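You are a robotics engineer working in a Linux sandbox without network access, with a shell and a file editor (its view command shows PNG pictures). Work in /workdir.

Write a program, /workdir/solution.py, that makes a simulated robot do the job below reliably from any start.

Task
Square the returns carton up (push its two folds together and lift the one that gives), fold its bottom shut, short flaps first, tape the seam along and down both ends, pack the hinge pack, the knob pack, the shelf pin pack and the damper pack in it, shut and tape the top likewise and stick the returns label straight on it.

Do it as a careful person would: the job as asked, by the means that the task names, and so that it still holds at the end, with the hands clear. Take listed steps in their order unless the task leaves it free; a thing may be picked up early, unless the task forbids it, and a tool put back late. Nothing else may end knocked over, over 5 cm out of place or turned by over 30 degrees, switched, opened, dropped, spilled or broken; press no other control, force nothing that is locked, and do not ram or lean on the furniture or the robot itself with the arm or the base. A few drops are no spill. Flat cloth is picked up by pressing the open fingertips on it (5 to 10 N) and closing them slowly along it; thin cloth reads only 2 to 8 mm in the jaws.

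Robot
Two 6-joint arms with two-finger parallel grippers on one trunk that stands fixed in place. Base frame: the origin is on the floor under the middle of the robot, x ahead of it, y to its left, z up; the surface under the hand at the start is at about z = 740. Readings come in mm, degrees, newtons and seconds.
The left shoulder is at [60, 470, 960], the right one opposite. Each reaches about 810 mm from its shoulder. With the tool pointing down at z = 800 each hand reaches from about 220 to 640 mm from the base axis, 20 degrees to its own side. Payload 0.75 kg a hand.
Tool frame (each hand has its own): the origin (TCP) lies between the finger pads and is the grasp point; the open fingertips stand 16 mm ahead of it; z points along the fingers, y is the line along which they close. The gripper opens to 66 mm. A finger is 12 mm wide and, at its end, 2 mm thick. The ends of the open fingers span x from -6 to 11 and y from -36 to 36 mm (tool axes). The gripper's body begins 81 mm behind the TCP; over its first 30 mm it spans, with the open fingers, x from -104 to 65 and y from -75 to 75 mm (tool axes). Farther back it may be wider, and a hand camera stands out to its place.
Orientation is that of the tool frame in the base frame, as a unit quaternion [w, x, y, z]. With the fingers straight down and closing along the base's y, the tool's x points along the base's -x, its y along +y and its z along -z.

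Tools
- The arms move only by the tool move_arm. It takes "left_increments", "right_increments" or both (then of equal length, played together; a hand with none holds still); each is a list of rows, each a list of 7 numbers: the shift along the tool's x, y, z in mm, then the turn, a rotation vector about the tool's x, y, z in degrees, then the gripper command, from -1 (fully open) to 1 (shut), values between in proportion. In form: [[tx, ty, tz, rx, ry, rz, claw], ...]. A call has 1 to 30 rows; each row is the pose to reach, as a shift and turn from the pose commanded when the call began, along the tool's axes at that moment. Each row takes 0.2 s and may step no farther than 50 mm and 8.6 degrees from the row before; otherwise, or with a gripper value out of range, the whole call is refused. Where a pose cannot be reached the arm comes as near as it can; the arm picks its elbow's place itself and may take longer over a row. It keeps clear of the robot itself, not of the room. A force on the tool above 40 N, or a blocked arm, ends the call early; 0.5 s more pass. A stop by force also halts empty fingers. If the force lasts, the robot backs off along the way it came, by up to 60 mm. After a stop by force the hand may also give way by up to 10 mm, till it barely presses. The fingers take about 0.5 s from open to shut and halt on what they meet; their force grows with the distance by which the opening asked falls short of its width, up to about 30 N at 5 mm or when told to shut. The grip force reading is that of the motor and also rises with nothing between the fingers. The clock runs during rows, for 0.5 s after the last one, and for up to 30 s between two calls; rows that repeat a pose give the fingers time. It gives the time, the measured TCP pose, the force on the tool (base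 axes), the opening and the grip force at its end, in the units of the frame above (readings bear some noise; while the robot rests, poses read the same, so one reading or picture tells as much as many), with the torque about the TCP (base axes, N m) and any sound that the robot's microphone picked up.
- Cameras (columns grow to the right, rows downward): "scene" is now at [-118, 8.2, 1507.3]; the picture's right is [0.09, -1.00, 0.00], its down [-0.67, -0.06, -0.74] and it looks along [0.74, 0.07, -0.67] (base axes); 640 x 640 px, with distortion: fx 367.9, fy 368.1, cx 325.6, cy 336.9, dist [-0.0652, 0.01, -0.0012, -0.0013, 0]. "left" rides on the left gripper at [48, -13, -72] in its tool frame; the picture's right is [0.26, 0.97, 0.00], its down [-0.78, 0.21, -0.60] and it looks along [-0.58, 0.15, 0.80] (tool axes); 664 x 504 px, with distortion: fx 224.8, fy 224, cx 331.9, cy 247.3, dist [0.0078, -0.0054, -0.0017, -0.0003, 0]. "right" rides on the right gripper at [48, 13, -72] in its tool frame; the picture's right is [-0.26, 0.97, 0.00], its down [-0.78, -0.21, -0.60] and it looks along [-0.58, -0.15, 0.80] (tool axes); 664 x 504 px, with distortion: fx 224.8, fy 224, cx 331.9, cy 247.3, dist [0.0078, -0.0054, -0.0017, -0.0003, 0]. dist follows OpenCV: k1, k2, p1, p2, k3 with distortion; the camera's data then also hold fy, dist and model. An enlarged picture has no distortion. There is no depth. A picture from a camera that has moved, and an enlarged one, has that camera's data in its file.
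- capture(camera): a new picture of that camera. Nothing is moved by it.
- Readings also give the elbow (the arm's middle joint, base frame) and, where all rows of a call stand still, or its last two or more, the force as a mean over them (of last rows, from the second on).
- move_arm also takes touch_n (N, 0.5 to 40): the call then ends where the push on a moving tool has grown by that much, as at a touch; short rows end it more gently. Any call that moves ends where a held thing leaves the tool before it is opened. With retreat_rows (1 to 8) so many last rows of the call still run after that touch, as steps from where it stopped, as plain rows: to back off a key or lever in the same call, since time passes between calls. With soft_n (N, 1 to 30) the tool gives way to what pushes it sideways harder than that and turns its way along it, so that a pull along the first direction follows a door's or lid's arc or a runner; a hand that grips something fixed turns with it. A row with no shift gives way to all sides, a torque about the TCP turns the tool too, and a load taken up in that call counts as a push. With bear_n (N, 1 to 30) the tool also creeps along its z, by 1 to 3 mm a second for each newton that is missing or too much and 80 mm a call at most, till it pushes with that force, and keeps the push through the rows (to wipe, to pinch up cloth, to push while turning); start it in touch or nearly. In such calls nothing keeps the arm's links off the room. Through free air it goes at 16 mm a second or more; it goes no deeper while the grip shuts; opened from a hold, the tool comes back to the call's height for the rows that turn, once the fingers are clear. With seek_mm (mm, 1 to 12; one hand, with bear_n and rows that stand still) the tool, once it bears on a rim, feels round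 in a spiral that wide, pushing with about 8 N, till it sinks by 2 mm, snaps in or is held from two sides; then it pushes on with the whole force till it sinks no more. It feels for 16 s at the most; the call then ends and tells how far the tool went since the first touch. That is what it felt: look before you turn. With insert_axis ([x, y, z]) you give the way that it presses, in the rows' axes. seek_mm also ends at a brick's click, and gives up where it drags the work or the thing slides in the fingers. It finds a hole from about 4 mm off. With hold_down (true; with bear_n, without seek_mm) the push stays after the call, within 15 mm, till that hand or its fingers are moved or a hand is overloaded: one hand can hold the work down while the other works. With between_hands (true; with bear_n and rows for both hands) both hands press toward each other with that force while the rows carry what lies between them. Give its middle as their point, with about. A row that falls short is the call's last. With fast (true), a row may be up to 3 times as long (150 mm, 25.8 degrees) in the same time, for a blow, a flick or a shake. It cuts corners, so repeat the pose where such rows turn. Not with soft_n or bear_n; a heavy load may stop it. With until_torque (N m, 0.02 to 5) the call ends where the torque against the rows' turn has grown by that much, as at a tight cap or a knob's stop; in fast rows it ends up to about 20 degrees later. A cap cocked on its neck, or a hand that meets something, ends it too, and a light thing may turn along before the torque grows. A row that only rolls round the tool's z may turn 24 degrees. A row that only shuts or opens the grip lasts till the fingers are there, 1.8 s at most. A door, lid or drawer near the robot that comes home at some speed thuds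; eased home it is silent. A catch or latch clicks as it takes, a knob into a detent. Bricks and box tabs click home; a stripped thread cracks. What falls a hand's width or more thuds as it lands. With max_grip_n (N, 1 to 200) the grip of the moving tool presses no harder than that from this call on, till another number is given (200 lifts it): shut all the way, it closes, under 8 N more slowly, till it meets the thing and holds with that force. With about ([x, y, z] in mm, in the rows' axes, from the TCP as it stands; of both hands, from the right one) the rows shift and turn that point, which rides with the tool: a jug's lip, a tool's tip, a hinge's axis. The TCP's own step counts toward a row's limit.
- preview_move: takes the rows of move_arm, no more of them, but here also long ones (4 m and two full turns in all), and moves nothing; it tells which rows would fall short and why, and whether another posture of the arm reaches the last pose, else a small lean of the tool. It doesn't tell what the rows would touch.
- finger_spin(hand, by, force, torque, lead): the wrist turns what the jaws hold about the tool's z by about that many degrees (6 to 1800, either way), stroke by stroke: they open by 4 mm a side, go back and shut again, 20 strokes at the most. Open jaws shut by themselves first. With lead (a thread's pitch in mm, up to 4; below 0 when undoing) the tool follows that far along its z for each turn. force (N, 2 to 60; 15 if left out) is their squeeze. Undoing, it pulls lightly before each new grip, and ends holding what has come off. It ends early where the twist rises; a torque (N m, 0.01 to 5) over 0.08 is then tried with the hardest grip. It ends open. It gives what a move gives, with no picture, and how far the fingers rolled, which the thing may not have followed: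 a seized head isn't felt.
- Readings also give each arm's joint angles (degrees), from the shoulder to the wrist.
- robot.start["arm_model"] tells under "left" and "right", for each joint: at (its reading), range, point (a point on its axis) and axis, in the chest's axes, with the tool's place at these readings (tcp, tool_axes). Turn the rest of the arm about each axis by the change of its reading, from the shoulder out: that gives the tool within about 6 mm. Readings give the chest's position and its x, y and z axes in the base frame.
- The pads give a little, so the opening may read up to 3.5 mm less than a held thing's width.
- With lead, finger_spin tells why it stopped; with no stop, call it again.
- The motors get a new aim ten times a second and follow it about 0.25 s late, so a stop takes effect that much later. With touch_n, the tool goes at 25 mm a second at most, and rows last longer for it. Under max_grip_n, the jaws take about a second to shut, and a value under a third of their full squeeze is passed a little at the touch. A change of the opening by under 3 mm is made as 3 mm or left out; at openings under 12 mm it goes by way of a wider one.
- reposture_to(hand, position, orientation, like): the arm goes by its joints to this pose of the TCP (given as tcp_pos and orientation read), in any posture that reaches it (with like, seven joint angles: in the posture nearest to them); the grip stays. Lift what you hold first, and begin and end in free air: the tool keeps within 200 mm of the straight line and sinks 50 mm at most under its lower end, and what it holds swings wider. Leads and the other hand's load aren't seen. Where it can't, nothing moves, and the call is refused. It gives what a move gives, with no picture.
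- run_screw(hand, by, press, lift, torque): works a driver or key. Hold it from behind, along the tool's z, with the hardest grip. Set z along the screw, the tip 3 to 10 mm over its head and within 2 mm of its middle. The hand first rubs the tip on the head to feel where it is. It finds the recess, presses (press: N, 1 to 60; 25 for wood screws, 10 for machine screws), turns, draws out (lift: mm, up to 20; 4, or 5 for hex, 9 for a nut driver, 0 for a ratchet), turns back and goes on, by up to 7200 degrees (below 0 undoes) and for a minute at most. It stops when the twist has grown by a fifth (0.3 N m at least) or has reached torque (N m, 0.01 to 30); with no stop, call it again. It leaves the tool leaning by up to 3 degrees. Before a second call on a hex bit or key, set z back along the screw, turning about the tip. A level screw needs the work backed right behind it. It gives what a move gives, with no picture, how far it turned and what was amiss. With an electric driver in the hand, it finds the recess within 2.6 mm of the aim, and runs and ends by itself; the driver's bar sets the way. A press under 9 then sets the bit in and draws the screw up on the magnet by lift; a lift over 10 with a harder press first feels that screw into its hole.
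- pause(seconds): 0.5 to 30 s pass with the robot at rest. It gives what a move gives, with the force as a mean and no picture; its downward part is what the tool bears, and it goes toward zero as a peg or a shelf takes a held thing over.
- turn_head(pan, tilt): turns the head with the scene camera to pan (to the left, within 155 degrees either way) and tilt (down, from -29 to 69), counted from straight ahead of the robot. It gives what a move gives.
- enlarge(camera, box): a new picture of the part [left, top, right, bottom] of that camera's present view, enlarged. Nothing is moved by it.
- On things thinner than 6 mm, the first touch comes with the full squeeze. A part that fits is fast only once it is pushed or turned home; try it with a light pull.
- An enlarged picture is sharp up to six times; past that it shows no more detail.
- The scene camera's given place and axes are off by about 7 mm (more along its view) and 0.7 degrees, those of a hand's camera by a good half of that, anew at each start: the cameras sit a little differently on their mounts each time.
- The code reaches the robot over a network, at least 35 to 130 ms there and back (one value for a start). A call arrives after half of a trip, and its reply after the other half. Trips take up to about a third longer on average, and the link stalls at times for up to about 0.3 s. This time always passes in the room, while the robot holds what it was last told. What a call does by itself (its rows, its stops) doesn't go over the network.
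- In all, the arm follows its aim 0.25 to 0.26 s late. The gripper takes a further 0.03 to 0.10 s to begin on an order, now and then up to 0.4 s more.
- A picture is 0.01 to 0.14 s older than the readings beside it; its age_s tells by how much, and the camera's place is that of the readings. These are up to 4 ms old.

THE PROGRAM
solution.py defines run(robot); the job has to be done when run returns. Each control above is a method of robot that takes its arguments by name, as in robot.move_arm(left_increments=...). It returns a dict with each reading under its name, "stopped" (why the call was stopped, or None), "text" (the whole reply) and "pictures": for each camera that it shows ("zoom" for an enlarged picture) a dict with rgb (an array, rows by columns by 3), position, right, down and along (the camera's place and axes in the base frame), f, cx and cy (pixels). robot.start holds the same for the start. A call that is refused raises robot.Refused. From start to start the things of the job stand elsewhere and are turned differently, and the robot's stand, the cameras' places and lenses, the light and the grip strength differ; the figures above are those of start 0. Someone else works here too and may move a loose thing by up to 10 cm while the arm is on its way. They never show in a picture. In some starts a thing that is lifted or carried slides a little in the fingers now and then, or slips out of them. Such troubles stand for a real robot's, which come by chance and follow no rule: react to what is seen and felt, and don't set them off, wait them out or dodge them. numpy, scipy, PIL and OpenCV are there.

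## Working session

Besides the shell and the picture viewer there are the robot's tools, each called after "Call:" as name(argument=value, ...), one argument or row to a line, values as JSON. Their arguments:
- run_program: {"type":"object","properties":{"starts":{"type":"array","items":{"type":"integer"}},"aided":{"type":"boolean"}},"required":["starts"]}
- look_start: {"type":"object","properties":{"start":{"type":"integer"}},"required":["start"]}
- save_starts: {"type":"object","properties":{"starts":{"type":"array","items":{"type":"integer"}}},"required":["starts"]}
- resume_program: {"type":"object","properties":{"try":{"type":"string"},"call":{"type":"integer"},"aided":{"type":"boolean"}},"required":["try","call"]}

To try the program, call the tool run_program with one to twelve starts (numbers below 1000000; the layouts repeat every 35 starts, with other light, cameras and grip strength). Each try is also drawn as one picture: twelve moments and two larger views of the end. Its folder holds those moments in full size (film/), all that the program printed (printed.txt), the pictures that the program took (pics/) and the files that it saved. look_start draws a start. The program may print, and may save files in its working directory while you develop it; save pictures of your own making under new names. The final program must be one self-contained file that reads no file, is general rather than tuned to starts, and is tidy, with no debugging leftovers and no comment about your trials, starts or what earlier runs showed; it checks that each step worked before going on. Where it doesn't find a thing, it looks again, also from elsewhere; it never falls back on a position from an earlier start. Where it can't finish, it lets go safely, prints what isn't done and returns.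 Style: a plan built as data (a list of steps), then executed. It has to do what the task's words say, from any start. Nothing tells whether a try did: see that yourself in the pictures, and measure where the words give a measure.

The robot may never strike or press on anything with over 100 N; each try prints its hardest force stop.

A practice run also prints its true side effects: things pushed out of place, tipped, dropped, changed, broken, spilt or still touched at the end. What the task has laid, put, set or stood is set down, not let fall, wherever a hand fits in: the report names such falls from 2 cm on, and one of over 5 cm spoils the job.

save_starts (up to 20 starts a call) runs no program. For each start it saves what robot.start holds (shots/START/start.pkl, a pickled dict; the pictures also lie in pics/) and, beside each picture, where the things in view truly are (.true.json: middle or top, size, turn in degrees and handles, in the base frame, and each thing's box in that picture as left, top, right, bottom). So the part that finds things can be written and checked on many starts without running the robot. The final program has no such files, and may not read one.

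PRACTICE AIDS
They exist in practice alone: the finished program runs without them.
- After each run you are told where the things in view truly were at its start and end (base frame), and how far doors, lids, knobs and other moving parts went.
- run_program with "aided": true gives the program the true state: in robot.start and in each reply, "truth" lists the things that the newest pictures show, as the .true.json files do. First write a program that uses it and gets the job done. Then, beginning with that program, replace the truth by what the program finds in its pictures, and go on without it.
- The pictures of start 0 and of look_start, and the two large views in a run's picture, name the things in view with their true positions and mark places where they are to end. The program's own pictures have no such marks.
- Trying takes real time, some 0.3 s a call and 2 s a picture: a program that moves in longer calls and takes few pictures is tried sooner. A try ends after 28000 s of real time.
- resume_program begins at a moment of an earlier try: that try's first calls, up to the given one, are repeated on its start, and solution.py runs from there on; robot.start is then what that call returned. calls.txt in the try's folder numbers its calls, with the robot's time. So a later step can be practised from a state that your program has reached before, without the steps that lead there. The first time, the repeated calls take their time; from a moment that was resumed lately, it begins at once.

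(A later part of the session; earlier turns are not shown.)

```bash
cd /workdir && cat prog/50* prog/60*
```

```text
# ------------------------------------------------------------ knowing things

TABLE_PARTS = [(vec(430, 130, TABLE), 760), (vec(430, -380, TABLE), 900)]  # middle, span
OUTLOOKS = {  # postures from which a hand's camera sees the table, with the joints well apart
    "left": [(68, 1, 126, -100, 17, -79), (59, 6, 91, -4, 60, -129), (29, 37, 71, 52, 76, -127),
             (-6, -6, 146, 64, 73, -140), (12, -6, 140, 76, 44, -69), (-15, -28, 141, 73, 77, 149)],
    "right": [(-40, -28, 124, 53, 80, 140), (6, 16, 94, 25, 77, -14), (-41, -9, 130, 43, 91, -119),
              (65, 7, 80, -18, 92, -123), (41, -30, 158, -74, 24, -15), (34, 24, 75, -5, 97, -13)],
}


def apart(one, other, period=360):
    """How far two poses on the table differ: the shift, plus 1 mm for each degree of turn."""
    return norm((one.p - other.p)[:2]) + abs(wrap(one.yaw - other.yaw, period))


class Job:
    """The robot and what is known of the things on the table."""

    def __init__(self, robot):
        self.rig = Rig(robot)
        self.carton = None
        self.places = {}  # the poses of the other things
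        self.held = {}  # for a hand: the thing in it, and the tool's pose in that thing's frame
        self.parked = set()  # the packs that have been put aside
        self.packed = {}  # the poses of the packs in the carton, in its frame
        self.spots = {}  # where the carton is worked on

    def note(self, name, pose):
        self.places[name] = pose
        self.rig.obstacles[name] = [(pose @ Pose(middle), size) for middle, size in BULKS[name]]
        return pose

    def note_carton(self, carton):
        self.carton, self.rig.obstacles["carton"] = carton, carton.plates
        for name, pose in self.packed.items():
            self.note(name, carton.pose @ pose)
        return carton

    def note_held(self, hand, name, hold):
        arm, (weight, middle, balls) = self.rig.arms[hand], LOADS[name]
        self.held[hand] = name, hold
        arm.load, arm.carried = (weight, hold.inverse @ middle), np.c_[hold.inverse @ balls[:, :3], balls[:, 3]]
        if name != "label":
            self.rig.obstacles.pop(name, None)

    def note_empty(self, hand):
        self.held.pop(hand, None)
        self.rig.arms[hand].load, self.rig.arms[hand].carried = None, NOTHING

    def views(self, near, span):
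        """Views, made as they are asked for: of a place, with the arms out of the way, and from the hands."""
        rig = self.rig
        yield rig.look(at=near, span=span)
        for hand in HANDS:
            rig.travel(hand, REST)
        for middle, width in [(near, 1.3 * span)] + TABLE_PARTS:
            yield rig.look(at=middle, span=width)
        for hand in sorted(set(HANDS) - set(self.held)):
            for posture in OUTLOOKS[hand]:
                rig.travel(hand, vec(*posture))
                yield rig.look(hand)
            rig.travel(hand, REST)

    def find(self, name, *views):
        """Finds a thing in the given views, or else in new ones."""
        near = self.places[name] @ BULKS[name][0][0] if name in self.places else TABLE_PARTS[0][0]
        for view in chain(views, self.views(near, 520)):
            pose = find_on_table(view, **LOOKS[name], last=self.places.get(name))
            if pose:
                return self.note(name, pose)
        raise Trouble(f"the {name} is nowhere to be seen")

    def see_carton(self, *guesses, views=(), hands=()):
        """Finds the carton, which is expected to be much like one of the guesses; the hands' cameras can help."""
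        guesses = guesses or (self.carton,)
        for view in chain(views, self.views(guesses[0].pose.p, 640)):
            def score(carton):
                return view.agreement(carton.shape, "brown")

            best = max((guess.fitted([view]) for guess in guesses), key=score)
            if score(best) < .92:
                elsewhere = filter(None, (guess.sought(view) for guess in guesses))
                best = max([best] + [guess.fitted([view]) for guess in elsewhere], key=score)
            if score(best) > .85:
                return self.note_carton(best.fitted([view, *map(self.rig.look, hands)]))
        raise Trouble("the carton is not to be seen as it should be")


def survey(job):
    """Finds all things, and with them what the arms' readings and the cameras' places are off by."""
    rig = job.rig
    for hand in HANDS:
        rig.relax(hand)
    rig.move(speed=250, opening=OPEN, left=REST, right=REST)
    rig.call("turn_head", pan=-10, tilt=52)
    rig.obstacles["leaflet"] = leaflet_in(rig.look())

    def find_all():
        views = [rig.look(at=middle, span=span) for middle, span in TABLE_PARTS]
        carton = job.see_carton(job.carton or Carton(Pose(TABLE_PARTS[1][0], LYING), FLAT), views=views[::-1])
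        return views, [carton.pose] + [job.find(name, *views[::1 if name != "tape gun" else -1]) for name in LOOKS]

    before, shots = find_all()[1], []
    for hand, arm in rig.arms.items():
        for posture in OUTLOOKS[hand]:
            rig.travel(hand, vec(*posture))
            shots.append((rig.look(hand), arm, arm.joints))
        rig.travel(hand, REST)
    views, after = find_all()
    if max(apart(one, other, 180) for one, other in zip(before, after)) > 12:
        raise Trouble("something was moved while the hands were looking")
    calibrate(job, views, shots)
    choose_spots(job)


def choose_spots(job):
    """Lays out the work so that both hands reach it and it keeps off the label feeder and the tape gun."""
    def room(x, y):
        rim = [(x + dx, y + dy, LABEL_LEVEL) for dx in range(0, 166, 15) for dy in range(0, 127, 14)]
        beyond = [(x + dx, y - 320, GUN_LEVEL) for dx in range(-140, 141, 20)]
        gap = min(gap_to(job.rig.obstacles["label"], np.array(rim)), gap_to(job.rig.obstacles["tape gun"], np.array(beyond)))
        return min(gap, 25) + x / 20 - abs(y + 150) / 40

    ahead = min((job.places["label"] @ LABEL_SHAPE[0])[:, 0].min() - 108, 385)
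    turning = max(((x, y) for x in (385, 370, 355) for y in range(-110, x - 556, -10)), key=lambda spot: room(*spot))
    for name, (x, y, yaw) in dict(bench=(ahead, (ahead - 450) / 2, -90), turning=(*turning, -90),
                                  taping=(max(ahead + 15, 370), -138, -36)).items():
        job.spots[name] = Pose((x, y, 0), turn(yaw * Z))


def leaflet_in(view):
    """A box that covers the leaflet, which stands behind the work."""
    for front in range(620, 900, 10):
        if view.shows("white", [(front, y, TABLE) for y in range(-650, -150, 10)]).mean() > .2:
            return [(Pose((front + 105, -300, TABLE + 150)), (200, 760, 300))]
    return []


def calibrate(job, views, shots):
    """Fits the errors of the scene camera, the arms and their cameras, so that all pictures show the same things."""
    rig = job.rig
    marks = {name: (job.places[name], LOOKS[name]["shape"], LOOKS[name]["colour"]) for name in [*PACKS, "tape gun"]}
    marks["carton"] = job.carton.pose, moved(job.carton.pose.inverse, job.carton.shape), "card"
    mounts = {arm.name: arm.nominal(joints).inverse @ view.told for view, arm, joints in shots}

    def split(x):
        return x[:6], dict(zip(HANDS, x[6:42].reshape(2, 18))), dict(zip(marks, x[42:].reshape(-1, 3)))

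    def sights(x):
        head, errors, slides = split(x)
        shapes = [(moved(pose.slid(slides[name]), shape), colour) for name, (pose, shape, colour) in marks.items()]
        seen = []
        for view in views:
            view.pose = view.told.nudged(head)
            seen += [(view, *mark) for mark in shapes]
        for view, arm, joints in shots:
            tool = arm.pose_at(joints, errors[arm.name][:12])
            view.pose = tool @ mounts[arm.name].nudged(errors[arm.name][12:])
            seen += [(view, *mark) for mark in shapes] + [(view, moved(tool, [FINGER, FINGER * (1, -1, 1)]), "dark")]
        return seen

    arm_spread = np.r_[.6, .6, .6, 2.5, 1.5, 1.5, 3, 3, 2, .25, .25, .4, 3.5, 3.5, 3.5, .4, .4, .4]
    spread = np.r_[5, 5, 9, .6, .6, .6, arm_spread, arm_spread, np.tile((25, 25, 5), len(marks))]
    x, edges, _ = fit_outlines(sights, spread, (30, 16, 8, 4, 3))
    if edges < 600:
        raise Trouble("the hands' pictures do not fit those of the scene camera")
    rig.head_error, errors, slides = split(x)
    for hand, arm in rig.arms.items():
        arm.error, arm.camera = errors[hand][:12], mounts[hand].nudged(errors[hand][12:])
    sights(x)
    job.see_carton(job.carton.but(pose=job.carton.pose.slid(slides["carton"])), views=views[::-1])
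    for name in LOOKS:
        job.find(name, *views[::1 if name != "tape gun" else -1])
# ------------------------------------------------------------ carrying packs

ENDS = {"left": -1, "right": 1}  # the end of the carton at which each hand works
PILES = {  # for each pack: where it goes along the carton, and the pack under it
    "hinge pack": (-46, None), "knob pack": (55, None),
    "shelf pin pack": (-40, "hinge pack"), "damper pack": (53, "knob pack"),
}
PACK_GRIP = 15


def both(rig, way, **options):
    """Moves both hands at once; way(end) gives the waypoints for the hand at that end."""
    rig.move(**{hand: way(end) for hand, end in ENDS.items()}, **options)


def take_stations(rig, way):
    """Brings each hand through free air to the first of its waypoints."""
    for hand, end in ENDS.items():
        first, *rest = way(end)
        rig.travel(hand, first, rest)


def leaning(degrees):
    """A tool that points down and by so much toward +x, with its housing on the upper side."""
    return turn(-degrees * Y) @ np.diag([-1., 1, -1])


def in_order(cost, *choices):
    """All combinations of the choices, the cheapest first."""
    return sorted(product(*choices), key=lambda choice: cost(*choice))


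def pack_opening(name):
    return min(PACKS[name][1][1] + 16, OPEN)


def feel_level(rig, hand, pose):
    """By how much the fingertips are higher than in this pose when they rest on what is under them."""
    for depth in (2.5, 5, 7.5, 10):
        rig.move(speed=60, dwell=1, **{hand: pose - depth * Z})
        height = (rig.arms[hand].pose @ TIP - pose @ TIP)[2]
        if height > 1.8 - depth:
            return height
    raise Trouble(f"the {hand} hand feels nothing under it")


def drag(rig, opening, force=7, **ways):
    """Slides a thing over the table under the fingertips of one or both hands; each goes from one pose to another."""
    for hand in sorted(set(HANDS) - set(ways)):
        rig.travel(hand, REST)
    slides, exits = {}, {}
    for hand, (touch, end) in ways.items():
        rig.travel(hand, touch + 50 * Z, [touch, end], opening=opening)
        rig.move(**{hand: touch + 10 * Z})
        level = feel_level(rig, hand, touch) * Z
        pull = force * (.4 * (end.p - touch.p) / max(norm(end.p - touch.p), 20) - Z)
        slides[hand], exits[hand] = [Press(touch + level, -force * Z), Press(end + level, pull)], [end + level, end + 60 * Z]
    rig.move(speed=70, **slides)
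    rig.move(speed=100, **exits)


class Lift:
    """A way for a hand to take a pack: the tool's pose in the pack's frame, and the pose it comes from."""

    def __init__(self, job, hand, name, hold, above):
        self.job, self.hand, self.name, self.hold, self.above = job, hand, name, hold, above

    def room(self, poses):
        balls = LOADS[self.name][2]
        return self.job.rig.room_for(self.hand, poses, [self.name], pack_opening(self.name),
                                     np.c_[self.hold.inverse @ balls[:, :3], balls[:, 3]])


def lifts(job, hand, name):
    """The ways for a hand to take a pack, the plainest first."""
    place, size = job.places[name], PACKS[name][1]
    for flip, lean, offset, slant in in_order(
            lambda flip, lean, offset, slant: abs(lean - 5) + 1.5 * abs(offset) + 9 * slant,
            (0, 180), (-30, -15, 0, 8, 16, 24, 32, 42), (0, -10, 10, -20, 20), (0, 1)):
        hold = placing(3 * X, (offset, 0, size[2] / 2 - 7), turn(flip * Z) @ leaning(lean))
        grasp = place @ hold
        lift = Lift(job, hand, name, hold, grasp + 25 * Z - 60 * grasp.R[:, 2] if slant else grasp + 60 * Z)
        if (job.rig.room_for(hand, [lift.above, grasp], [name], pack_opening(name)) > 3
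                and lift.room([grasp + 5 * Z, lift.above]) > 3):
            yield lift


def plan_carry(job, hand, name, goals, height, tilts=(0,)):
    """The plainest way for a hand to take a pack and set it down, from a height, on one of the goals."""
    for lift in lifts(job, hand, name):
        for goal in (goal.slid((0, 0, flip)) for goal in goals for flip in (0, 180)):
            down = goal @ lift.hold
            for over in (down.swung(-tilt * X, goal.p) + (height + tilt) * Z for tilt in tilts):
                if lift.room([over, down + 30 * Z, down + 8 * Z]) > 6:
                    return lift, goal, over
    return None


def carry(job, lift, goal, over):
    """Takes a pack and sets it down."""
    rig, hand, name, hold = job.rig, lift.hand, lift.name, lift.hold
    arm, before, width = rig.arms[hand], job.places[name], PACKS[name][1][1]
    rig.travel(other_hand(hand), REST)
    rig.travel(hand, lift.above, [before @ hold], opening=pack_opening(name))
    now = job.find(name, rig.look(hand))
    if apart(before, now, 180) > 16 or apart(arm.target, lift.above) > 1:
        raise Trouble(f"the {name} has been moved")
    rig.move(speed=90, dwell=1, **{hand: before @ hold + (now.p - before.p)})
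    rig.grip(PACK_GRIP, **{hand: 0})
    if abs(rig.width(hand) - width) > 8:
        raise Trouble(f"the fingers have missed the {name}")
    job.note_held(hand, name, hold)
    rig.move(speed=100, **{hand: [arm.target + 8 * Z, lift.above]})
    rig.travel(hand, over, [goal @ hold + 30 * Z, goal @ hold])
    if rig.width(hand) < width - 12:
        raise Trouble(f"the {name} has slipped out")
    set_down(job, hand, goal)


def set_down(job, hand, goal):
    """Lowers the held pack on to its goal, lets go and rises again."""
    rig, (name, hold) = job.rig, job.held[hand]
    over, down = rig.arms[hand].target, goal @ hold
    rig.move(speed=110, dwell=1, **{hand: [down + 30 * Z, down + 2 * Z]})
    job.note_empty(hand)
    rig.grip(**{hand: pack_opening(name)})
    job.note(name, goal)
    rig.move(**{hand: [down + 30 * Z, over]})


def footprint(name, pose):
    return pose @ LOADS[name][2][:, :3]


def work_area(job):
    """The room that the carton and the low parts of the hands will need."""
    return [(job.spots["bench"] + TABLE * Z, (290, 225, 200)), (job.spots["taping"] + TABLE * Z, (310, 240, 200)),
            (job.spots["turning"] @ Pose((100, 0, TABLE)), (560, 380, 200))]


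def others_than(job, name):
    return [box for key, boxes in job.rig.obstacles.items() if key not in (name, "table", *job.packed) for box in boxes]


def free_places(job, name, xs, ys, yaws, area=()):
    """Poses for a pack that are well clear of all else, and outside an area."""
    others = others_than(job, name)
    places = (Pose((x, y, TABLE + PACKS[name][1][2] / 2), turn(yaw * Z)) for y, x, yaw in product(ys, xs, yaws))
    return [pose for pose in places if gap_to(area, footprint(name, pose)) > 6 and gap_to(others, footprint(name, pose)) > 17]


def plan_drag(job, name):
    """A way to slide a pack that cannot be gripped toward the left arm: the hand, and its first and last pose."""
    rig, place, others = job.rig, job.places[name], others_than(job, name)
    outline = footprint(name, place)
    shifts = [length * vec(cos(way), sin(way), 0) for length in (60, 120, 180, 240) for way in range(0, 360, 12)]
    for shift in sorted(shifts, key=lambda shift: norm((place.p + shift)[:2] - (400, 200)) + norm(shift) / 3)[:50]:
        if gap_to(others, np.vstack([outline + shift * k / 8 for k in range(1, 9)])) < min(gap_to(others, outline), 8):
            continue
        for (hand, arm), lean in product(rig.arms.items(), (30, 40, 50)):
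            heading = angle_of(*(place.p - arm.shoulder)[:2])
            top = place.p + (PACKS[name][1][2] / 2 + 3) * Z
            touch = placing(TIP, top - 4 * unit(shift), turn(heading * Z) @ leaning(lean))
            if rig.room_for(hand, [touch + 50 * Z, touch, touch + shift, touch + shift + 60 * Z], [name], 22) > 5:
                return hand, touch, touch + shift
    return None


def park(job, names):
    """Carries one of these packs out of the work area, makes room for it there, or brings it nearer to the left arm."""
    ready = [name for name in names if next(lifts(job, "left", name), None)]
    for name in ready and ready + [name for name in PACKS if name not in (*names, *job.parked, *job.packed)]:
        goals = free_places(job, name, range(295, 520, 15), range(305, 140, -15), (-90, -45, 0), work_area(job))
        way = plan_carry(job, "left", name, goals, 60)
        if way:
            carry(job, *way)
            job.parked.add(name)
            return job.find(name, job.rig.look("left"))
    for name in names:
        goals = free_places(job, name, range(280, 420, 20), range(120, -1, -20), (20, 55, 90))
        way = plan_carry(job, "right", name, [goal for goal in goals if apart(goal, job.places[name], 1) > 50], 60)
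        if way:
            carry(job, *way)
            return job.find(name, job.rig.look("right"))
        way = plan_drag(job, name)
        if way:
            hand, touch, end = way
            drag(job.rig, 22, **{hand: (touch, end)})
            job.note(name, job.places[name] + (end.p - touch.p))
            return job.find(name, job.rig.look(hand))
    raise Unreachable(f"there is no way to move the {names[0]} aside")


def make_room(job):
    """Moves the packs that lie where the carton is to go, or where they could not be fetched from then."""
    for _ in range(4 * len(PACKS)):
        flat = job.carton
        job.note_carton(Carton(job.spots["bench"], lower=90))
        names = [name for name in PACKS if gap_to(work_area(job), footprint(name, job.places[name])) < 0
                 or name not in job.parked and not next(lifts(job, "left", name), None)]
        job.note_carton(flat)
        if not names:
            return
        park(job, sorted(names, key=lambda name: -job.places[name].p[1]))
    raise Trouble("packs still lie in the way")


def pack(job, name):
    rig, (along, under), (colour, size) = job.rig, PILES[name], PACKS[name]
    seat = Pose((along, 0, 5 - HEIGHT / 2 + size[2] / 2 + (PACKS[under][1][2] if under else 0)))
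    for _ in range(3):
        way = plan_carry(job, "left", name, [job.see_carton().pose @ seat], 178 - seat.p[2], tilts=(0, 12, 24))
        if way:
            break
        park(job, [name])
    else:
        raise Unreachable(f"there is no way to put the {name} in the carton")
    carry(job, *way)
    job.packed[name] = seat
    inside = rig.look("left").silhouette([job.carton.pose @ block((0, 0, 0), (LENGTH, WIDTH, HEIGHT))])
    if np.sum(rig.last_view.mask(colour)[inside]) < 150:
        del job.packed[name]
        raise Trouble(f"the {name} is not to be seen in the carton")
```

```bash
cd /workdir && cat prog/70*
```

```text
# ------------------------------------------------------- erecting the carton

NEAR, FAR = -1, 1  # the carton's long sides


def from_end(end, pitch, roll=0):
    """A tool that comes from one end of the carton, pointing down by `pitch`; with no roll its housing is below."""
    up = vec(-end * sin(pitch), 0, cos(pitch))
    return axes((-end * cos(pitch), 0, -sin(pitch)), x=up * cos(roll) - Y * sin(roll))


def see_lying(job):
    return job.see_carton(*(job.carton.but(corner=corner) for corner in (FLAT, 35, 65, 90)))


class Squaring:
    """Where the hands go to square a carton that lies on its front wall."""

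    def __init__(self, carton):
        self.carton, self.along = carton, carton.pose.R[:, 0]
        fold = carton.pose.p - self.along * (LENGTH + WIDTH * cos(carton.corner)) / 2
        self.base = Pose((*fold[:2], TABLE), turn(carton.pose.yaw * Z))
        self.stop = self.base @ placing(TIP, -5 * X, leaning(23))  # the left hand at the fold that stays down

    def lifter(self, corner):
        """The right hand at the fold that gives."""
        return self.base @ placing(TIP, (LENGTH + 8 + WIDTH * cos(corner), 0, WIDTH * sin(corner) - 4), axes(-Z, x=X))

    def backing(self, corner):
        """The left hand at the wall that has come up."""
        tip = self.base @ vec(51.4 * cos(corner) / sin(corner) - 6, 0, 55)
        return placing(TIP, tip, turn(min(self.base.yaw, -85) * Z) @ leaning(60))

    def push(self, corner):
        """The force that bends the four creases."""
        return self.along * min(16, 300 * (LENGTH + WIDTH * cos(corner)) / (LENGTH * WIDTH * sin(corner)))

    def opened(self, corner):
        shift = self.along * WIDTH / 2 * (cos(corner) - cos(self.carton.corner))
        return self.carton.but(pose=self.carton.pose + shift, corner=corner)

    def room(self, job):
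        """How far the carton and the hands keep from all else."""
        rig, aside = job.rig, 20 * self.along
        return min(gap_to(others_than(job, "carton"), np.vstack(self.carton.shape)),
                   rig.room_for("left", [self.stop - aside + 45 * Z, self.stop - aside, self.stop + 2 * aside],
                                ["carton", "table"], 40),
                   rig.room_for("left", [self.backing(62), self.backing(115)], ["carton"], 40),
                   rig.room_for("right", [self.lifter(FLAT) + aside, self.lifter(115)], ["carton", "table"], 50))


def draw_near(job):
    """Slides and turns the flat carton to where both hands have room at its folds; the left hand helps if it can."""
    def touch(pose, along, lean):
        return placing(TIP, (*(pose @ (along * X))[:2], TABLE + 10 + along / 50 + lean / 12), turn(-1.5 * lean * Z) @ leaning(lean))

    middle = Pose(job.spots["turning"] @ (X * WIDTH / 2), LYING)
    places = (middle + (x, y, 0) for x, y in in_order(np.hypot, range(-48, 37, 12), range(-60, 37, 12)))
    goal = max(places, key=lambda place: min(Squaring(job.carton.but(pose=place)).room(job), 25))
    for _ in range(5):
        pose = job.see_carton().pose
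        askew = abs(pose.yaw - goal.yaw) > 6
        if not askew and apart(pose, goal) < (50 if Squaring(job.carton).room(job) > 10 else 18):
            return
        left = [touch(place, -140, 40) for place in (pose, goal)]
        if askew and job.rig.room_for("left", [left[0] + 50 * Z, *left], ["carton", "table"], 30) > 5:
            drag(job.rig, 30, left=left, right=[touch(place, 140, 0) for place in (pose, goal)])
        else:
            drag(job.rig, OPEN, right=[touch(place, 0, 0) + 3 * Z for place in (pose, goal)])
    raise Trouble("the flat carton does not come along")


def square_up(job):
    """Pushes the two folds together, lifts the one that gives, and bends the walls a little past square."""
    rig, carton = job.rig, see_lying(job)
    work = Squaring(carton)
    along, stop, lifter, backing, push, opened = work.along, work.stop, work.lifter, work.backing, work.push, work.opened
    first = min(max(carton.corner, FLAT), 62)
    beside = {"left": stop - 14 * along, "right": lifter(first) + 20 * along}
    for hand, opening in (("left", 40), ("right", 50)):
        rig.travel(hand, beside[hand] + 45 * Z, [beside[hand]], opening=opening)
    if apart(job.see_carton().pose, carton.pose) > 12:
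        raise Trouble("the carton has been moved")
    rig.move(speed=100, left=beside["left"] + 6 * Z, right=beside["right"] + 4 * Z)
    stop += (feel_level(rig, "left", beside["left"]) + 1) * Z
    level = feel_level(rig, "right", beside["right"] - 2 * Z) * Z if first < 5 else 0 * Z
    rig.move(speed=60, left=[stop - 14 * along, stop], right=[beside["right"] + level, lifter(first) + level])
    for corners, speed, dwell in (([first], 50, 2), ([4, 7, 12], 15, 0), ([18, 22, 26, 30, 35, 42, 50, 62], 50, 0)):
        corners = [max(corner, first) for corner in corners]
        rig.move(speed=speed, dwell=dwell, left=[Press(stop, .8 * push(corner)) for corner in corners],
                 right=[Press(lifter(corner) + level, -push(corner)) for corner in corners])
    rig.move(speed=80, left=stop - 10 * along + 5 * Z, right=lifter(62))
    if job.see_carton(opened(62), opened(FLAT)).corner < 40:
        raise Trouble("the fold has not come up")
    rig.move(opening=40 if work.base.yaw < -80 else 14, left=[backing(90), backing(62)])
    corners = np.linspace(62, 112, 7)
    rig.move(speed=70, dwell=12, left=[Press(backing(corner), 1.4 * push(corner)) for corner in corners],
             right=[Press(lifter(corner), -1.4 * push(corner)) for corner in corners])
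    corners = np.linspace(112, 90, 4)
    rig.move(speed=70, left=[backing(corner) - 6 * along for corner in corners],
             right=[lifter(corner) + 3 * along for corner in corners])
    if abs(job.see_carton(opened(90)).corner - 90) > 15:
        raise Trouble("the carton has not come square")


def swing_over(job, hands, poses, force):
    """Lifts the carton between the hands, takes it through the poses and sets it down on the bench."""
    rig = job.rig
    end = Pose((*job.spots["bench"].p[:2], poses[-1].p[2]), poses[-1].R)
    lifted = [pose + 15 * Z for pose in poses + [end]]

    def clamp(pose, side):
        return Press(hands(pose, side), -side * force * pose.R[:, 0])

    both(rig, lambda side: [hands(poses[0], side), clamp(poses[0], side)], speed=60, dwell=2)
    both(rig, lambda side: [clamp(pose, side) for pose in lifted], speed=110)
    both(rig, lambda side: clamp(end, side), speed=40)
    both(rig, lambda side: hands(end, side), speed=40)
    both(rig, lambda side: hands(end, side) + 55 * side * end.R[:, 0], speed=90)


def stand_up(job):
    """Clamps the squared carton by its end walls and stands it on its top flaps."""
    rig, start, spot = job.rig, job.carton.pose, job.spots["turning"]

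    def hands(pose, end):
        return pose @ placing(TIP, (end * END, 34, 20), from_end(end, 0))

    poses = []
    for tilt in range(0, 91, 10):
        slid = start.slid(np.r_[(spot.p - start.p)[:2], spot.yaw - start.yaw] * min(tilt / 60, 1))
        height = TABLE + SIDE * cos(tilt) + (HEIGHT / 2 + FLAP) * sin(tilt)
        poses.append(Pose((*slid.p[:2], height), slid.R @ turn(-tilt * X)))
    rig.grip(right=0)
    rig.move(left=rig.left.target - 30 * start.R[:, 0] + 60 * Z)
    rig.travel("left", hands(start, -1) - 30 * start.R[:, 0], [hands(pose, -1) for pose in poses], opening=OPEN)
    rig.move(left=hands(start, -1) - 6 * start.R[:, 0],
             right=[start @ placing(TIP, (END + 2, 68, 12), axes((-1, -1, 0), x=Z)), hands(start, 1) + 34 * Z])
    rig.move(speed=40, opening=OPEN, right=hands(start, 1))
    swing_over(job, hands, poses, 9)
    job.see_carton(Carton(job.spots["bench"], 82), hands=HANDS)


def turn_over(job):
    """Turns the carton upright: the left hand is the pivot, the right one rolls it."""
    rig, carton = job.rig, job.see_carton()
    start = carton.pose

    def hands(pose, end):
        R = pose.R @ from_end(1, 16 * pose.R[2, 2]) if end > 0 else start.R @ from_end(-1, 20, 180)
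        return placing(TIP, pose @ vec(end * (END + 1), 0, -18), R)

    poses = [Pose((*start.p[:2], TABLE + SIDE * sin(tilt) + max((HEIGHT / 2 + FLAP) * cos(tilt), -TOP * cos(tilt))),
                  start.R @ turn(tilt * X)) for tilt in range(0, 181, 10)]
    rig.grip(left=0, right=OPEN)
    take_stations(rig, lambda end: [hands(start, end) + 40 * end * start.R[:, 0]] + [hands(pose, end) for pose in poses])
    swing_over(job, hands, poses, 10)
    job.see_carton(Carton(job.spots["bench"], 180 - carton.corner, lower=90), hands=HANDS)


def shove(job, spot):
    """Slides the carton to a spot, with the open fingers on two opposite corners."""
    rig = job.rig

    def at_corner(pose, end, gap=0, force=0):
        out = end * vec(cos(25), -sin(25), 0)
        tip = end * vec(END - OPEN / 2 * sin(25), OPEN / 2 * cos(25) - SIDE, 0) + 20 * Z + (gap + 2) * out
        return Press(pose @ placing(TIP, tip, turn(-25 * Z) @ from_end(end, pitches[end], 180)),
                     -force * end * pose.R @ vec(cos(35), -sin(35), 0))

    def way(end):
        return [at_corner(start, end, 40), *(at_corner(pose, end) for pose in poses), at_corner(goal.pose, end, 50)]

    def room(hand, pitch):
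        pitches[ENDS[hand]] = pitch
        return min(rig.room_for(hand, way(ENDS[hand]), ["carton", *job.packed], OPEN), 20)

    job.see_carton()
    for _ in range(3):
        start, goal, pitches = job.carton.pose, job.carton.but(pose=job.spots[spot]), {}
        poses = [start.toward(goal.pose, k / 6) for k in range(7)]
        for hand, end in ENDS.items():
            pitches[end] = max((25, 15, 35, 45, 55), key=lambda pitch: room(hand, pitch))
        rig.grip(left=OPEN, right=OPEN)
        take_stations(rig, way)
        force = 6 if job.packed else 3
        both(rig, lambda end: at_corner(start, end, 0, force), speed=60)
        both(rig, lambda end: [at_corner(pose, end, 0, force) for pose in poses], speed=100)
        both(rig, lambda end: at_corner(goal.pose, end, 50), speed=80)
        if apart(job.see_carton(goal, hands=HANDS).pose, goal.pose) < 25:
            return
    raise Trouble("the carton does not slide to where it should")


# --------------------------------------------------------------------- flaps

def on_flap(pose, out, fold, R, reach, gap, force):
    """Fingertips, with the rotation R, on the flap at the side `out` of the carton, when it is folded so far."""
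    hinge = out * (LENGTH / 2, WIDTH / 2, 0) + Z * (HEIGHT / 2 - CARD * abs(out[0]))
    normal = out * cos(fold) + Z * sin(fold)
    tip = hinge + reach * (Z * cos(fold) - out * sin(fold)) + (CARD + gap) * normal
    return Press(pose @ placing(TIP, tip, R), -force * pose.R @ normal)


def fold_short_flaps(job):
    """Pushes both short flaps in, half way first and then flat."""
    rig = job.rig

    def pushing(end, fold, force=0, gap=0):
        return on_flap(job.carton.pose, end * X, fold, from_end(end, min(fold, 72)), 48, gap, force)

    job.see_carton()
    rig.grip(left=OPEN, right=OPEN)
    take_stations(rig, lambda end: [pushing(end, 0, gap=35), pushing(end, 45), pushing(end, 95)])
    both(rig, lambda end: [pushing(end, 0), pushing(end, 5, 4)], speed=50, dwell=2)
    both(rig, lambda end: [pushing(end, fold, 7) for fold in range(15, 66, 10)], speed=70)
    both(rig, lambda end: [pushing(end, 45), pushing(end, 15)])
    job.see_carton(job.carton.but(upper=vec(0, 30, 0, 30)))
    both(rig, lambda end: [pushing(end, fold, 5 * (fold > 40)) for fold in range(20, 96, 15)], speed=80, dwell=4)
    both(rig, lambda end: [pushing(end, fold) for fold in (80, 60, 40)] + [pushing(end, 30, gap=70)], speed=110)
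    if job.see_carton(job.carton.but(upper=vec(0, 50, 0, 50)), job.carton.but(upper=0), hands=HANDS).upper[1::2].min() < 20:
        raise Trouble("a short flap still stands up")


def crease_long_flap(job, side):
    """Each hand holds its short flap down with one finger and rolls the other finger over the long flap."""
    rig, pose = job.rig, job.carton.pose

    def fork(end, along, height, roll=0, force=0, opening=OPEN):
        R = from_end(end, 31, roll * side)
        finger = TIP - end * side * Y * (opening / 2 + 1)
        return Press(pose @ placing(finger, (end * along, side * 33, HEIGHT / 2 + height), R), -force * Z, finger)

    def way_in(end):
        return [fork(end, 175, 45), fork(end, 135, 45), fork(end, 102, 30)]

    def rolled(end, rolls, opening=OPEN):
        return [fork(end, 92, -roll / 40, roll, 12, opening) for roll in rolls]

    rig.grip(10, left=OPEN, right=OPEN)
    take_stations(rig, lambda end: way_in(end) + rolled(end, (0, 45, 90)))
    both(rig, way_in, speed=100)
    both(rig, lambda end: [fork(end, 95, 12, force=3), *rolled(end, [0])], speed=50)
    both(rig, lambda end: rolled(end, range(15, 91, 15)), speed=80)
    both(rig, lambda end: rolled(end, [90], 30), speed=12, opening=30)
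    rig.call("pause", seconds=6)
    both(rig, lambda end: rolled(end, [90]), speed=15, opening=OPEN)
    both(rig, lambda end: rolled(end, (75, 60)) + [fork(end, 92, 0, 60), fork(end, 135, 12, 60), fork(end, 175, 35, 60)],
         speed=80)
    flaps = np.maximum(job.carton.upper, vec(42 * (side == NEAR), 86, 42 * (side == FAR), 86))
    if job.see_carton(job.carton.but(upper=flaps), job.carton, hands=HANDS).upper[1 + side] < 22:
        raise Trouble("the long flap still stands up")


def press_long_flaps(job):
    """Presses both long flaps shut, so that they stay low enough for one hand to hold."""
    rig, pose = job.rig, job.carton.pose

    def pressing(end, fold, force=0, gap=0):
        R = turn(8 * (end > 0) * Z) @ from_end(end, 42, 180)
        return on_flap(pose @ Pose(6 * end * X), -end * Y, fold, R, 62, gap + 2.4, force)

    rig.grip(left=0, right=0)
    take_stations(rig, lambda end: [pressing(end, 42, gap=15) + 50 * Z + 40 * end * pose.R[:, 0], pressing(end, 90)])
    both(rig, lambda end: [pressing(end, 42, gap=25)])
    both(rig, lambda end: [pressing(end, 42, 1.5)] + [pressing(end, fold, 3.5) for fold in range(50, 91, 8)], speed=60)
    rig.call("pause", seconds=5)
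    height = max((pose.inverse @ arm.pose @ TIP)[2] for arm in rig.arms.values())
    both(rig, lambda end: [pressing(end, fold) for fold in (75, 60, 45)]
         + [pressing(end, 40) + 40 * Z, pressing(end, 40) + 40 * Z + 130 * end * pose.R[:, 0]], speed=110)
    job.see_carton(job.carton.but(upper=vec(52, 89, 52, 89)), hands=HANDS)
    if height > TOP + 14:
        raise Trouble("the long flaps do not go flat")
```

```bash
cd /workdir && cat prog/80* prog/90* && cat build.py ed.py lab.py
```

```text
# ---------------------------------------------------------------------- tape

GRIP_POINT = vec(3, 0, 4)  # where the gun's handle lies between the pads


def gun_hold(lean):
    """The tool's pose in the gun's frame, leaning back along the handle."""
    return placing(GRIP_POINT, (-182, HANDLE_AT[1], -8), leaning(lean) @ turn(180 * Z))


def take_gun(job):
    """Lifts the gun by its handle, lets it settle in the fingers and sees how it then lies there."""
    rig, home = job.rig, job.find("tape gun")
    rig.travel("right", home @ gun_hold(28) + 80 * Z, [home @ gun_hold(28)], opening=44)
    above = rig.right.target
    if apart(job.find("tape gun", rig.look("right")), home) > 20 or apart(rig.right.target, above) > 1:
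        raise Trouble("the tape gun has been moved")
    home = job.places["tape gun"]
    rig.move(speed=80, dwell=1, right=home @ gun_hold(28))
    rig.grip(right=0)
    if abs(rig.width("right") - HANDLE[1]) > 6:
        raise Trouble("the right hand has missed the tape gun's handle")
    job.note_held("right", "tape gun", gun_hold(28))
    rig.move(speed=80, dwell=3, right=home @ gun_hold(28) + 120 * Z)
    rig.grip(15, right=0)
    rig.call("pause", seconds=1)
    rig.grip(right=0)
    see_gun_in_hand(job, gun_hold(48))


def see_gun_in_hand(job, hold):
    rig = job.rig
    views = [rig.look(at=rig.right.pose @ hold.inverse @ ROLL_AT, span=450), rig.look("right")]

    def shape(change):
        return moved(rig.right.pose @ hold.nudged(change).inverse, GUN_SHAPE)

    change, edges, _ = fit_outlines(lambda x: [(view, shape(x), "warm") for view in views],
                                    (4, 1, 4, 1.5, 12, 4), (40, 24, 12, 6, 3))
    if edges < 30:
        raise Trouble("the tape gun does not lie in the hand as it should")
    job.note_held("right", "tape gun", hold.nudged(change))


def put_gun_back(job):
    rig, home = job.rig, job.places["tape gun"]
    pose = home @ gun_hold(35)
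    rig.travel("right", pose + 110 * Z, [pose])
    rig.move(speed=60, right=[pose + 45 * Z, pose])
    job.note_empty("right")
    rig.move(right=pose)
    rig.grip(right=44)
    job.note("tape gun", home)
    rig.move(right=pose + 90 * Z)


def run_gun(job):
    """Rolls the tape up the far end, along the seam and down the near end, while the left hand holds the flaps."""
    rig, pose, hold = job.rig, job.carton.pose, job.held["right"][1]

    def roller(x, z, tilt, force=(0, 0, 0)):
        gun, grip = Pose((x, 0, z), axes(-Y, x=cos(tilt) * X - sin(tilt) * Z)), hold @ GRIP_POINT
        weight, middle, _ = LOADS["tape gun"]
        moment = (np.cross(grip, gun.R.T @ force)[2] - weight * np.cross(middle - grip, gun.R[2])[2]) / 1000
        give = np.sign(moment) * max(abs(moment) - .65, 0) * 9  # the handle pries the jaws open by this angle
        return Press(pose @ gun @ hold.swung(-give * Z, grip), pose.R @ vec(*force), hold.inverse.p)

    def roll(*place, speed=40, **left):
        rig.move(speed=speed, right=roller(*place), **left)

    end, top, tail = END + ROLLER, TOP + ROLLER, -4
    on_seam = pose @ placing(TIP, (-70, 0, TOP), leaning(32))
    beside = pose @ placing(TIP, (-40, 60, TOP), axes((.5, -.87, -1.05), x=Z))
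    rig.travel("left", on_seam + 75 * Z, [on_seam], opening=OPEN)
    rig.move(speed=60, dwell=1, left=Press(on_seam, -16 * Z))
    if (pose.inverse @ rig.left.pose @ TIP)[2] > TOP + 10:
        raise Trouble("the flaps do not go flat")
    job.note_carton(job.carton.but(upper=90))

    rig.travel("right", roller(end + 45, 30, 90), [roller(0, top, 75), roller(-end, 0, 38)])
    roll(end + 14, tail, 96, speed=100)
    roll(end, tail, 96)
    roll(end, tail, 96, (-7.5, 0, 0), left=Press(on_seam, pose.R @ (3, 0, -20)))
    roll(end, 42, 96, (-7.5, 0, 1))
    roll(end + 1.5, 44, 94, left=Press(on_seam, -18 * Z))
    rig.move(speed=40, right=[roller(end, top + 5, 90), roller(112, top + 5, 88)])
    roll(112, top, 88, (0, 0, -9))
    roll(30, top, 86, (-1.2, 0, -9))

    rig.move(speed=80, left=[on_seam, on_seam + pose.R @ (-20, 0, 50)])
    rig.travel("left", beside + 50 * Z, [beside], opening=0)
    rig.move(speed=60, left=[beside, Press(beside, -18 * Z)])
    roll(-114, top, 68, (-1.2, 0, -9))
    rig.move(speed=40, right=[roller(-114, top + 4, 60), roller(-end - 5, top + 4, 42), roller(-end - 5, 38, 36)])
    roll(-end, 38, 35, (8, 0, 0), left=Press(beside, pose.R @ (-3, 0, -18)))
    roll(-end, tail, 35, (8, 0, -1))

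    rig.heard = ""
    for tilt in (42, 47, 51, 55, 59):  # tips the blade into the tape
        if "snap" not in rig.heard:
            roll(-END - max(ROLLER, 29 * sin(tilt - 24.4)), tail, tilt, (6, 0, 0))
    roll(-end - 10, tail, 50, left=Press(beside, -18 * Z))
    rig.move(speed=80, right=[roller(-end - 45, 0, 56), roller(-end - 45, 60, 60) - 170 * pose.R[:, 1]])
    rig.move(left=[beside, beside + pose.R @ (0, 40, 60)])


def check_tape(job):
    rig, pose = job.rig, job.see_carton().pose
    seam = [(x, y, TOP) for x in range(-114, 115, 6) for y in (-7, 7)]
    tails = {end: [(end * END, y, z) for z in range(22, 48, 5) for y in (-7, 7)] for end in ENDS.values()}
    near = rig.last_view
    rig.travel("right", pose @ Pose((190, -30, 60), axes((-.2, .3, -1), x=X)))
    for part, view, points in (("seam", near, seam), ("near end", near, tails[-1]), ("far end", rig.look("right"), tails[1])):
        if view.shows("tape", pose @ points).mean() < .85:
            raise Trouble(f"the tape does not cover the {part}")


def tape(job):
    take_gun(job)
    job.see_carton()
    run_gun(job)
    put_gun_back(job)
    check_tape(job)


# --------------------------------------------------------------------- label

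def dabbing(label, pitch):
    """Open fingertips that press a label down at its far end, in its middle and at its near end."""
    def at(x, height, force):
        return Press(label @ placing(TIP, (x, 0, height), from_end(1, pitch, 180)), -force * Z)

    return [at(40, 40, 0), *(at(x, *step) for x in (40, 0, -40) for step in ((15, 0), (2, 0), (0, 12), (2, 0), (15, 0))),
            at(-40, 50, 0)]


def label_ways(job):
    """The ways to bring the label to the carton: hand, hold, its poses at the feeder, goal, the other hand's poses."""
    rig, source = job.rig, job.places["label"]
    for hand, skew, pitch, side in product(HANDS, (0, 20), (27, 33, 40), (1, -1)):
        end = ENDS[hand]
        hold = placing((3, 0, 9), -48 * X, turn(skew * end * Z) @ axes((cos(pitch), 0, -sin(pitch)), x=side * end * Y))
        way = [source @ (hold + shift) for shift in ((-35, 0, 15), (-20, 0, 0), (0, 0, 0), (-100, 0, 50))]
        for flap in (NEAR, FAR) if rig.room_for(hand, way, ["label"], 34) > 6 else ():
            goal = job.carton.pose @ Pose((0, 44 * flap, TOP), turn((90 + 90 * end) * Z))
            if rig.room_for(hand, [goal @ hold + 50 * Z, goal @ hold, goal @ (hold + (-110, 0, 45))], ["carton"], 0) > 6:
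                for dabs in (dabbing(goal, pitch) for pitch in (72, 58, 44, 30)):
                    if rig.room_for(other_hand(hand), dabs, ["carton", *PACKS], 44) > 6:
                        yield hand, hold, way, goal, dabs


def make_way_for_label(job):
    """Moves the carton, if need be, so that a hand gets at both the label and the carton's top."""
    def will_do(pose):
        job.note_carton(carton.but(pose=pose))
        way = next(label_ways(job), None)
        job.note_carton(carton)
        return way is not None

    for _ in range(4):
        carton = job.see_carton()
        if will_do(carton.pose):
            return
        touch = placing(TIP, carton.pose.p + TOP * Z, leaning(0))
        for x, y in in_order(np.hypot, range(-60, 61, 30), range(-200, 41, 40)):
            shift, pose = vec(x, y, 0), carton.pose + (x, y, 0)
            if (gap_to(others_than(job, "carton"), np.vstack(carton.but(pose=pose).shape)) > 30
                    and all(will_do(pose + off) for off in (0 * X, 12 * X, -12 * X, 12 * Y, -12 * Y))):
                drag(job.rig, OPEN, 12, right=(touch, touch + shift))
                job.note_carton(carton.but(pose=pose))
                break
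        else:
            shove(job, "bench")
    raise Trouble("no hand can bring the label to the carton")


def see_label(job, near):
    """The label's pose, if it is seen about there."""
    view = job.rig.look(at=near.p, span=330)
    pose = near.slid(fit_outlines(lambda x: [(view, moved(near.slid(x), LABEL_SHAPE), "white")],
                                  (15, 15, 10), (40, 20, 8, 3))[0])
    return pose if view.agreement(moved(pose, LABEL_SHAPE), "white") > .7 else None


def stick_label(job):
    rig = job.rig
    for hand in HANDS:
        rig.travel(hand, REST)
    job.find("label")
    make_way_for_label(job)
    hand, hold, way, goal, dabs = next(label_ways(job))
    other = other_hand(hand)
    rig.travel(other, REST)

    rig.travel(hand, way[0], way[1:], opening=34)
    rig.move(speed=40, **{hand: way[1:3]})
    rig.grip(**{hand: 0})
    rig.move(speed=35, **{hand: way[3]})
    job.note_held(hand, "label", hold)
    rig.travel(hand, goal @ hold + 50 * Z, [goal @ hold, goal @ (hold + (-110, 0, 45))])
    rig.move(speed=60, **{hand: goal @ hold + 25 * Z})
    seen = see_label(job, goal + 25 * Z)
    if not seen:
        raise Trouble("the label is not in the fingers")
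    hold = seen.inverse @ rig.arms[hand].target
    rig.move(speed=40, **{hand: [goal @ hold + 25 * Z, goal @ hold + 4 * Z]})

    rig.travel(other, dabs[0], dabs[1:], opening=44)
    rig.move(speed=50, **{other: dabs[1:4]})
    rig.grip(**{hand: 10})
    job.note_empty(hand)
    rig.move(speed=30, **{hand: goal @ (hold + (-30, 0, 10))})
    rig.move(**{hand: goal @ (hold + (-110, 0, 45))})
    for part in (dabs[4:9], dabs[9:14], dabs[14:]):
        rig.move(speed=70, dwell=1, **{other: part})
    rig.travel(other, REST)
    seen = see_label(job, goal)
    if not seen or abs(wrap(seen.yaw - goal.yaw)) > 6:
        raise Trouble("the label does not lie straight on the carton")
# ------------------------------------------------------------------ the plan

def clear_hands(job):
    """Puts down what the hands hold and takes the arms out of the way."""
    rig = job.rig
    for hand, arm in rig.arms.items():
        name, hold = job.held.get(hand, (None, None))
        if name != "label" and rig.width(hand) < 10:
            job.note_empty(hand)
        away = arm.target - 40 * arm.target.R[:, 2] + 25 * Z
        if hand not in job.held and rig.clearance(hand, arm.goal)[0] < 15 and np.isfinite(rig.room_for(hand, [arm.target, away])):
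            rig.move(speed=80, opening=max(arm.opening, min(rig.width(hand) + 14, OPEN)), **{hand: [arm.target, away]})
    for hand, (name, hold) in list(job.held.items()):
        if name == "tape gun":
            put_gun_back(job)
        elif name in PACKS:
            rig.travel(hand, job.places[name] @ hold + 60 * Z)
            set_down(job, hand, job.places[name], 60)
    for hand in HANDS:
        rig.travel(hand, REST)
        rig.relax(hand)


def closing(end):
    return [
        (f"fold the short flaps of the {end} in", fold_short_flaps),
        (f"fold the far long flap of the {end} over them", crease_long_flap, FAR),
        (f"fold the near long flap of the {end} over them", crease_long_flap, NEAR),
        (f"press the {end} shut", press_long_flaps),
        (f"turn the {end}'s seam toward the tape gun", shove, "taping"),
        (f"tape the {end}", tape),
    ]


PLAN = [  # what is done, the function that does and checks it, and its arguments
    ("look the table over", survey),
    ("make room for the carton", make_room),
    ("draw the flat carton within reach", draw_near),
    ("square the carton up", square_up),
    ("stand it bottom up", stand_up),
    *closing("bottom"),
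    ("slide it to where it can be turned over", shove, "turning"),
    ("turn it upright", turn_over),
    *[(f"pack the {name}", pack, name) for name in PACKS],
    *closing("top"),
    ("stick the label on", stick_label),
    ("take the hands away", clear_hands),
]
ATTEMPTS = 3


def carry_out(job, title, action, *arguments):
    """Does one step, anew after trouble; tells whether it worked."""
    for _ in range(ATTEMPTS):
        try:
            action(job, *arguments)
            return True
        except (Trouble, job.rig.robot.Refused) as trouble:
            print(f"{title}: {trouble}")
        try:
            clear_hands(job)
        except (Trouble, job.rig.robot.Refused) as trouble:
            print(f"letting go: {trouble}")
    return False


def run(robot):
    job = Job(robot)
    for number, step in enumerate(PLAN):
        if not carry_out(job, *step):
            print("Not done:", "; ".join(title for title, *_ in PLAN[number:]))
            return
    print("Done.")
"""build.py            -> final solution
   [U=until] build.py EXP [RUN[:start] MARK] -> development solution"""
import sys,glob,base64,zlib,pickletools,os
src='\n\n'.join(open(f).read() for f in sorted(glob.glob('/workdir/prog/*.py')))
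if len(sys.argv)>1:
    state=None
    if len(sys.argv)>2:
        r=sys.argv[2].split(':'); d=glob.glob(f'/workdir/runs/{int(r[0]):03d}_start'+(r[1] if len(r)>1 else '*'))[0]
        raw=open(f'{d}/mark_{sys.argv[3]}.pkl','rb').read(); state=base64.b64encode(zlib.compress(raw))
        print('try',d.split('/')[-1],'call',next(a for o,a,_ in pickletools.genops(raw) if o.name.startswith('BININT')))
    src+=open('/workdir/dev/harness.py').read()+f'\nSTATE={state!r}\nUNTIL={os.environ.get("U",99)}\n'+''.join(open(f'/workdir/dev/{e}.py').read() for e in sys.argv[1].split('+'))
compile(src,'solution.py','exec')
open(os.environ.get('OUT','/workdir/solution.py'),'w').write(src)
def sub(f,a,b,n=1):
    import glob
    f=glob.glob(f'/workdir/prog/{f}*')[0] if not f.endswith('.py') else '/workdir/'+f
    s=open(f).read(); assert a in s,(f,a); assert n!=1 or s.count(a)==1,('many',f,a); open(f,'w').write(s.replace(a,b))
def between(f,a,z,b):
    """replaces from a up to (not including) z"""
    import glob
    f=glob.glob(f'/workdir/prog/{f}*')[0] if not f.endswith('.py') else '/workdir/'+f
    s=open(f).read(); i=s.index(a); j=s.index(z,i+1) if z else len(s); open(f,'w').write(s[:i]+b+s[j:])
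import glob as _g
for _f in sorted(_g.glob('/workdir/prog/*.py'))+['/workdir/dev/harness.py']: exec(compile(open(_f).read(),_f,'exec'))
log=print
def rd(n): return _g.glob(f'/workdir/runs/{n:03d}_*')[0] if isinstance(n,int) else f'/workdir/runs/{n[0]:03d}_start{n[1]}'
def ld(n,name): return pickle.load(open(f'{rd(n)}/{name}.pkl','rb'))
def calls(n):
    out=[]
    with open(rd(n)+'/calls.pkl','rb') as f:
        while True:
            try: out.append(pickle.load(f))
            except EOFError: return out
def ldview(n,name):
    p,pose,arms,T=ld(n,name); v=View(p); v.pose=pose; return v,arms,T
def sheet(ims,cols,w=None,out='/workdir/my/m.png'):
    if w: ims=[cv2.resize(i,(w,int(i.shape[0]*w/i.shape[1])),interpolation=cv2.INTER_AREA) for i in ims]
    W=max(i.shape[1] for i in ims);H=max(i.shape[0] for i in ims)
    M=np.zeros((H*((len(ims)+cols-1)//cols),W*cols,3),np.uint8)
    for k,i in enumerate(ims): M[(k//cols)*H:(k//cols)*H+i.shape[0],(k%cols)*W:(k%cols)*W+i.shape[1]]=i
    Image.fromarray(M).save(out)
def sketch(im,view,shape,col=(0,255,0)):
    for solid in shape:
        cv2.polylines(im,[cv2.convexHull(np.round(np.clip(view.pixels(solid),-5000,5000)*8).astype(np.int32))],True,col,1,cv2.LINE_AA,3)
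    return im
def truth_of(n):
    T={}
    for f in _g.glob(f'/workdir/shots/{n}/pics/*.true.json'):
        d=json.load(open(f)); d=d if isinstance(d,list) else d.get('things',d)
        for t in d: T[t['name']]=t
    return T
def layout_of(n):
    """true poses of the things of layout n (None where the aid doesn't list them)"""
    T=truth_of(n%35); L={}
    P=lambda k,a=0: Pose(T[k]['centre'],turn((T[k]['yaw']+a)*Z))
    b=T['returns carton back wall']; l=T['returns carton left wall']
    e=unit((np.array(b['centre'])-l['centre'])*(1,1,0)); mid=np.array(b['centre'])-85*e
    L['carton']=Pose((mid[0],mid[1],746.6),axes(-np.cross(Z,e),x=e))
    for k in PACKS: L[k]=P(k) if k in T else None
    L['label']=P('returns label',90) if 'returns label' in T else (P('label feeder',90)@Pose((-26,0,38)) if 'label feeder' in T else None)
    L['tape gun']=P('red tape gun')@Pose((141.5,-50,0)) if 'red tape gun' in T else None
    return L
def views_of(n):
    out=[]
    with open(rd(n)+'/views.pkl','rb') as f:
        while True:
            try: k,cam,p,pose,arms,T=pickle.load(f)
            except EOFError: return out
            out.append((k,cam,p,pose,arms,T))
def getview(n,call):
    bal=None
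    for k,cam,p,pose,arms,T in views_of(n):
        if cam=='scene' and bal is None and 'dist' in p: bal=View({**p,'rgb':cv2.imdecode(p['rgb'],1)}).balance
        if k==call:
            v=View({**p,'rgb':cv2.imdecode(p['rgb'],1)},p.get('balance',bal if cam=='scene' else None)); v.pose=pose; v.arms=arms; v.T=T; v.camera=cam; return v
def show(run,a,b,hands=HANDS):
    for n,name,k,r in calls(run):
        if a<=n<=b and 'left_tcp_pos' in r and name not in('capture','enlarge'):
            print(n,name[:4],f"t{r['t']:.1f}",max([len(v) for v in k.values() if isinstance(v,list)]+[0]),*[f"{h[0]}{np.round(r[h+'_tcp_pos']).astype(int)} F{np.round(r[h+'_ft_force']).astype(int)} w{r[h+'_gripper_width']} g{r[h+'_grip_force']}" for h in ([hands] if isinstance(hands,str) else hands)],(r['stopped'] or '')[:70],r.get('heard',''))
```

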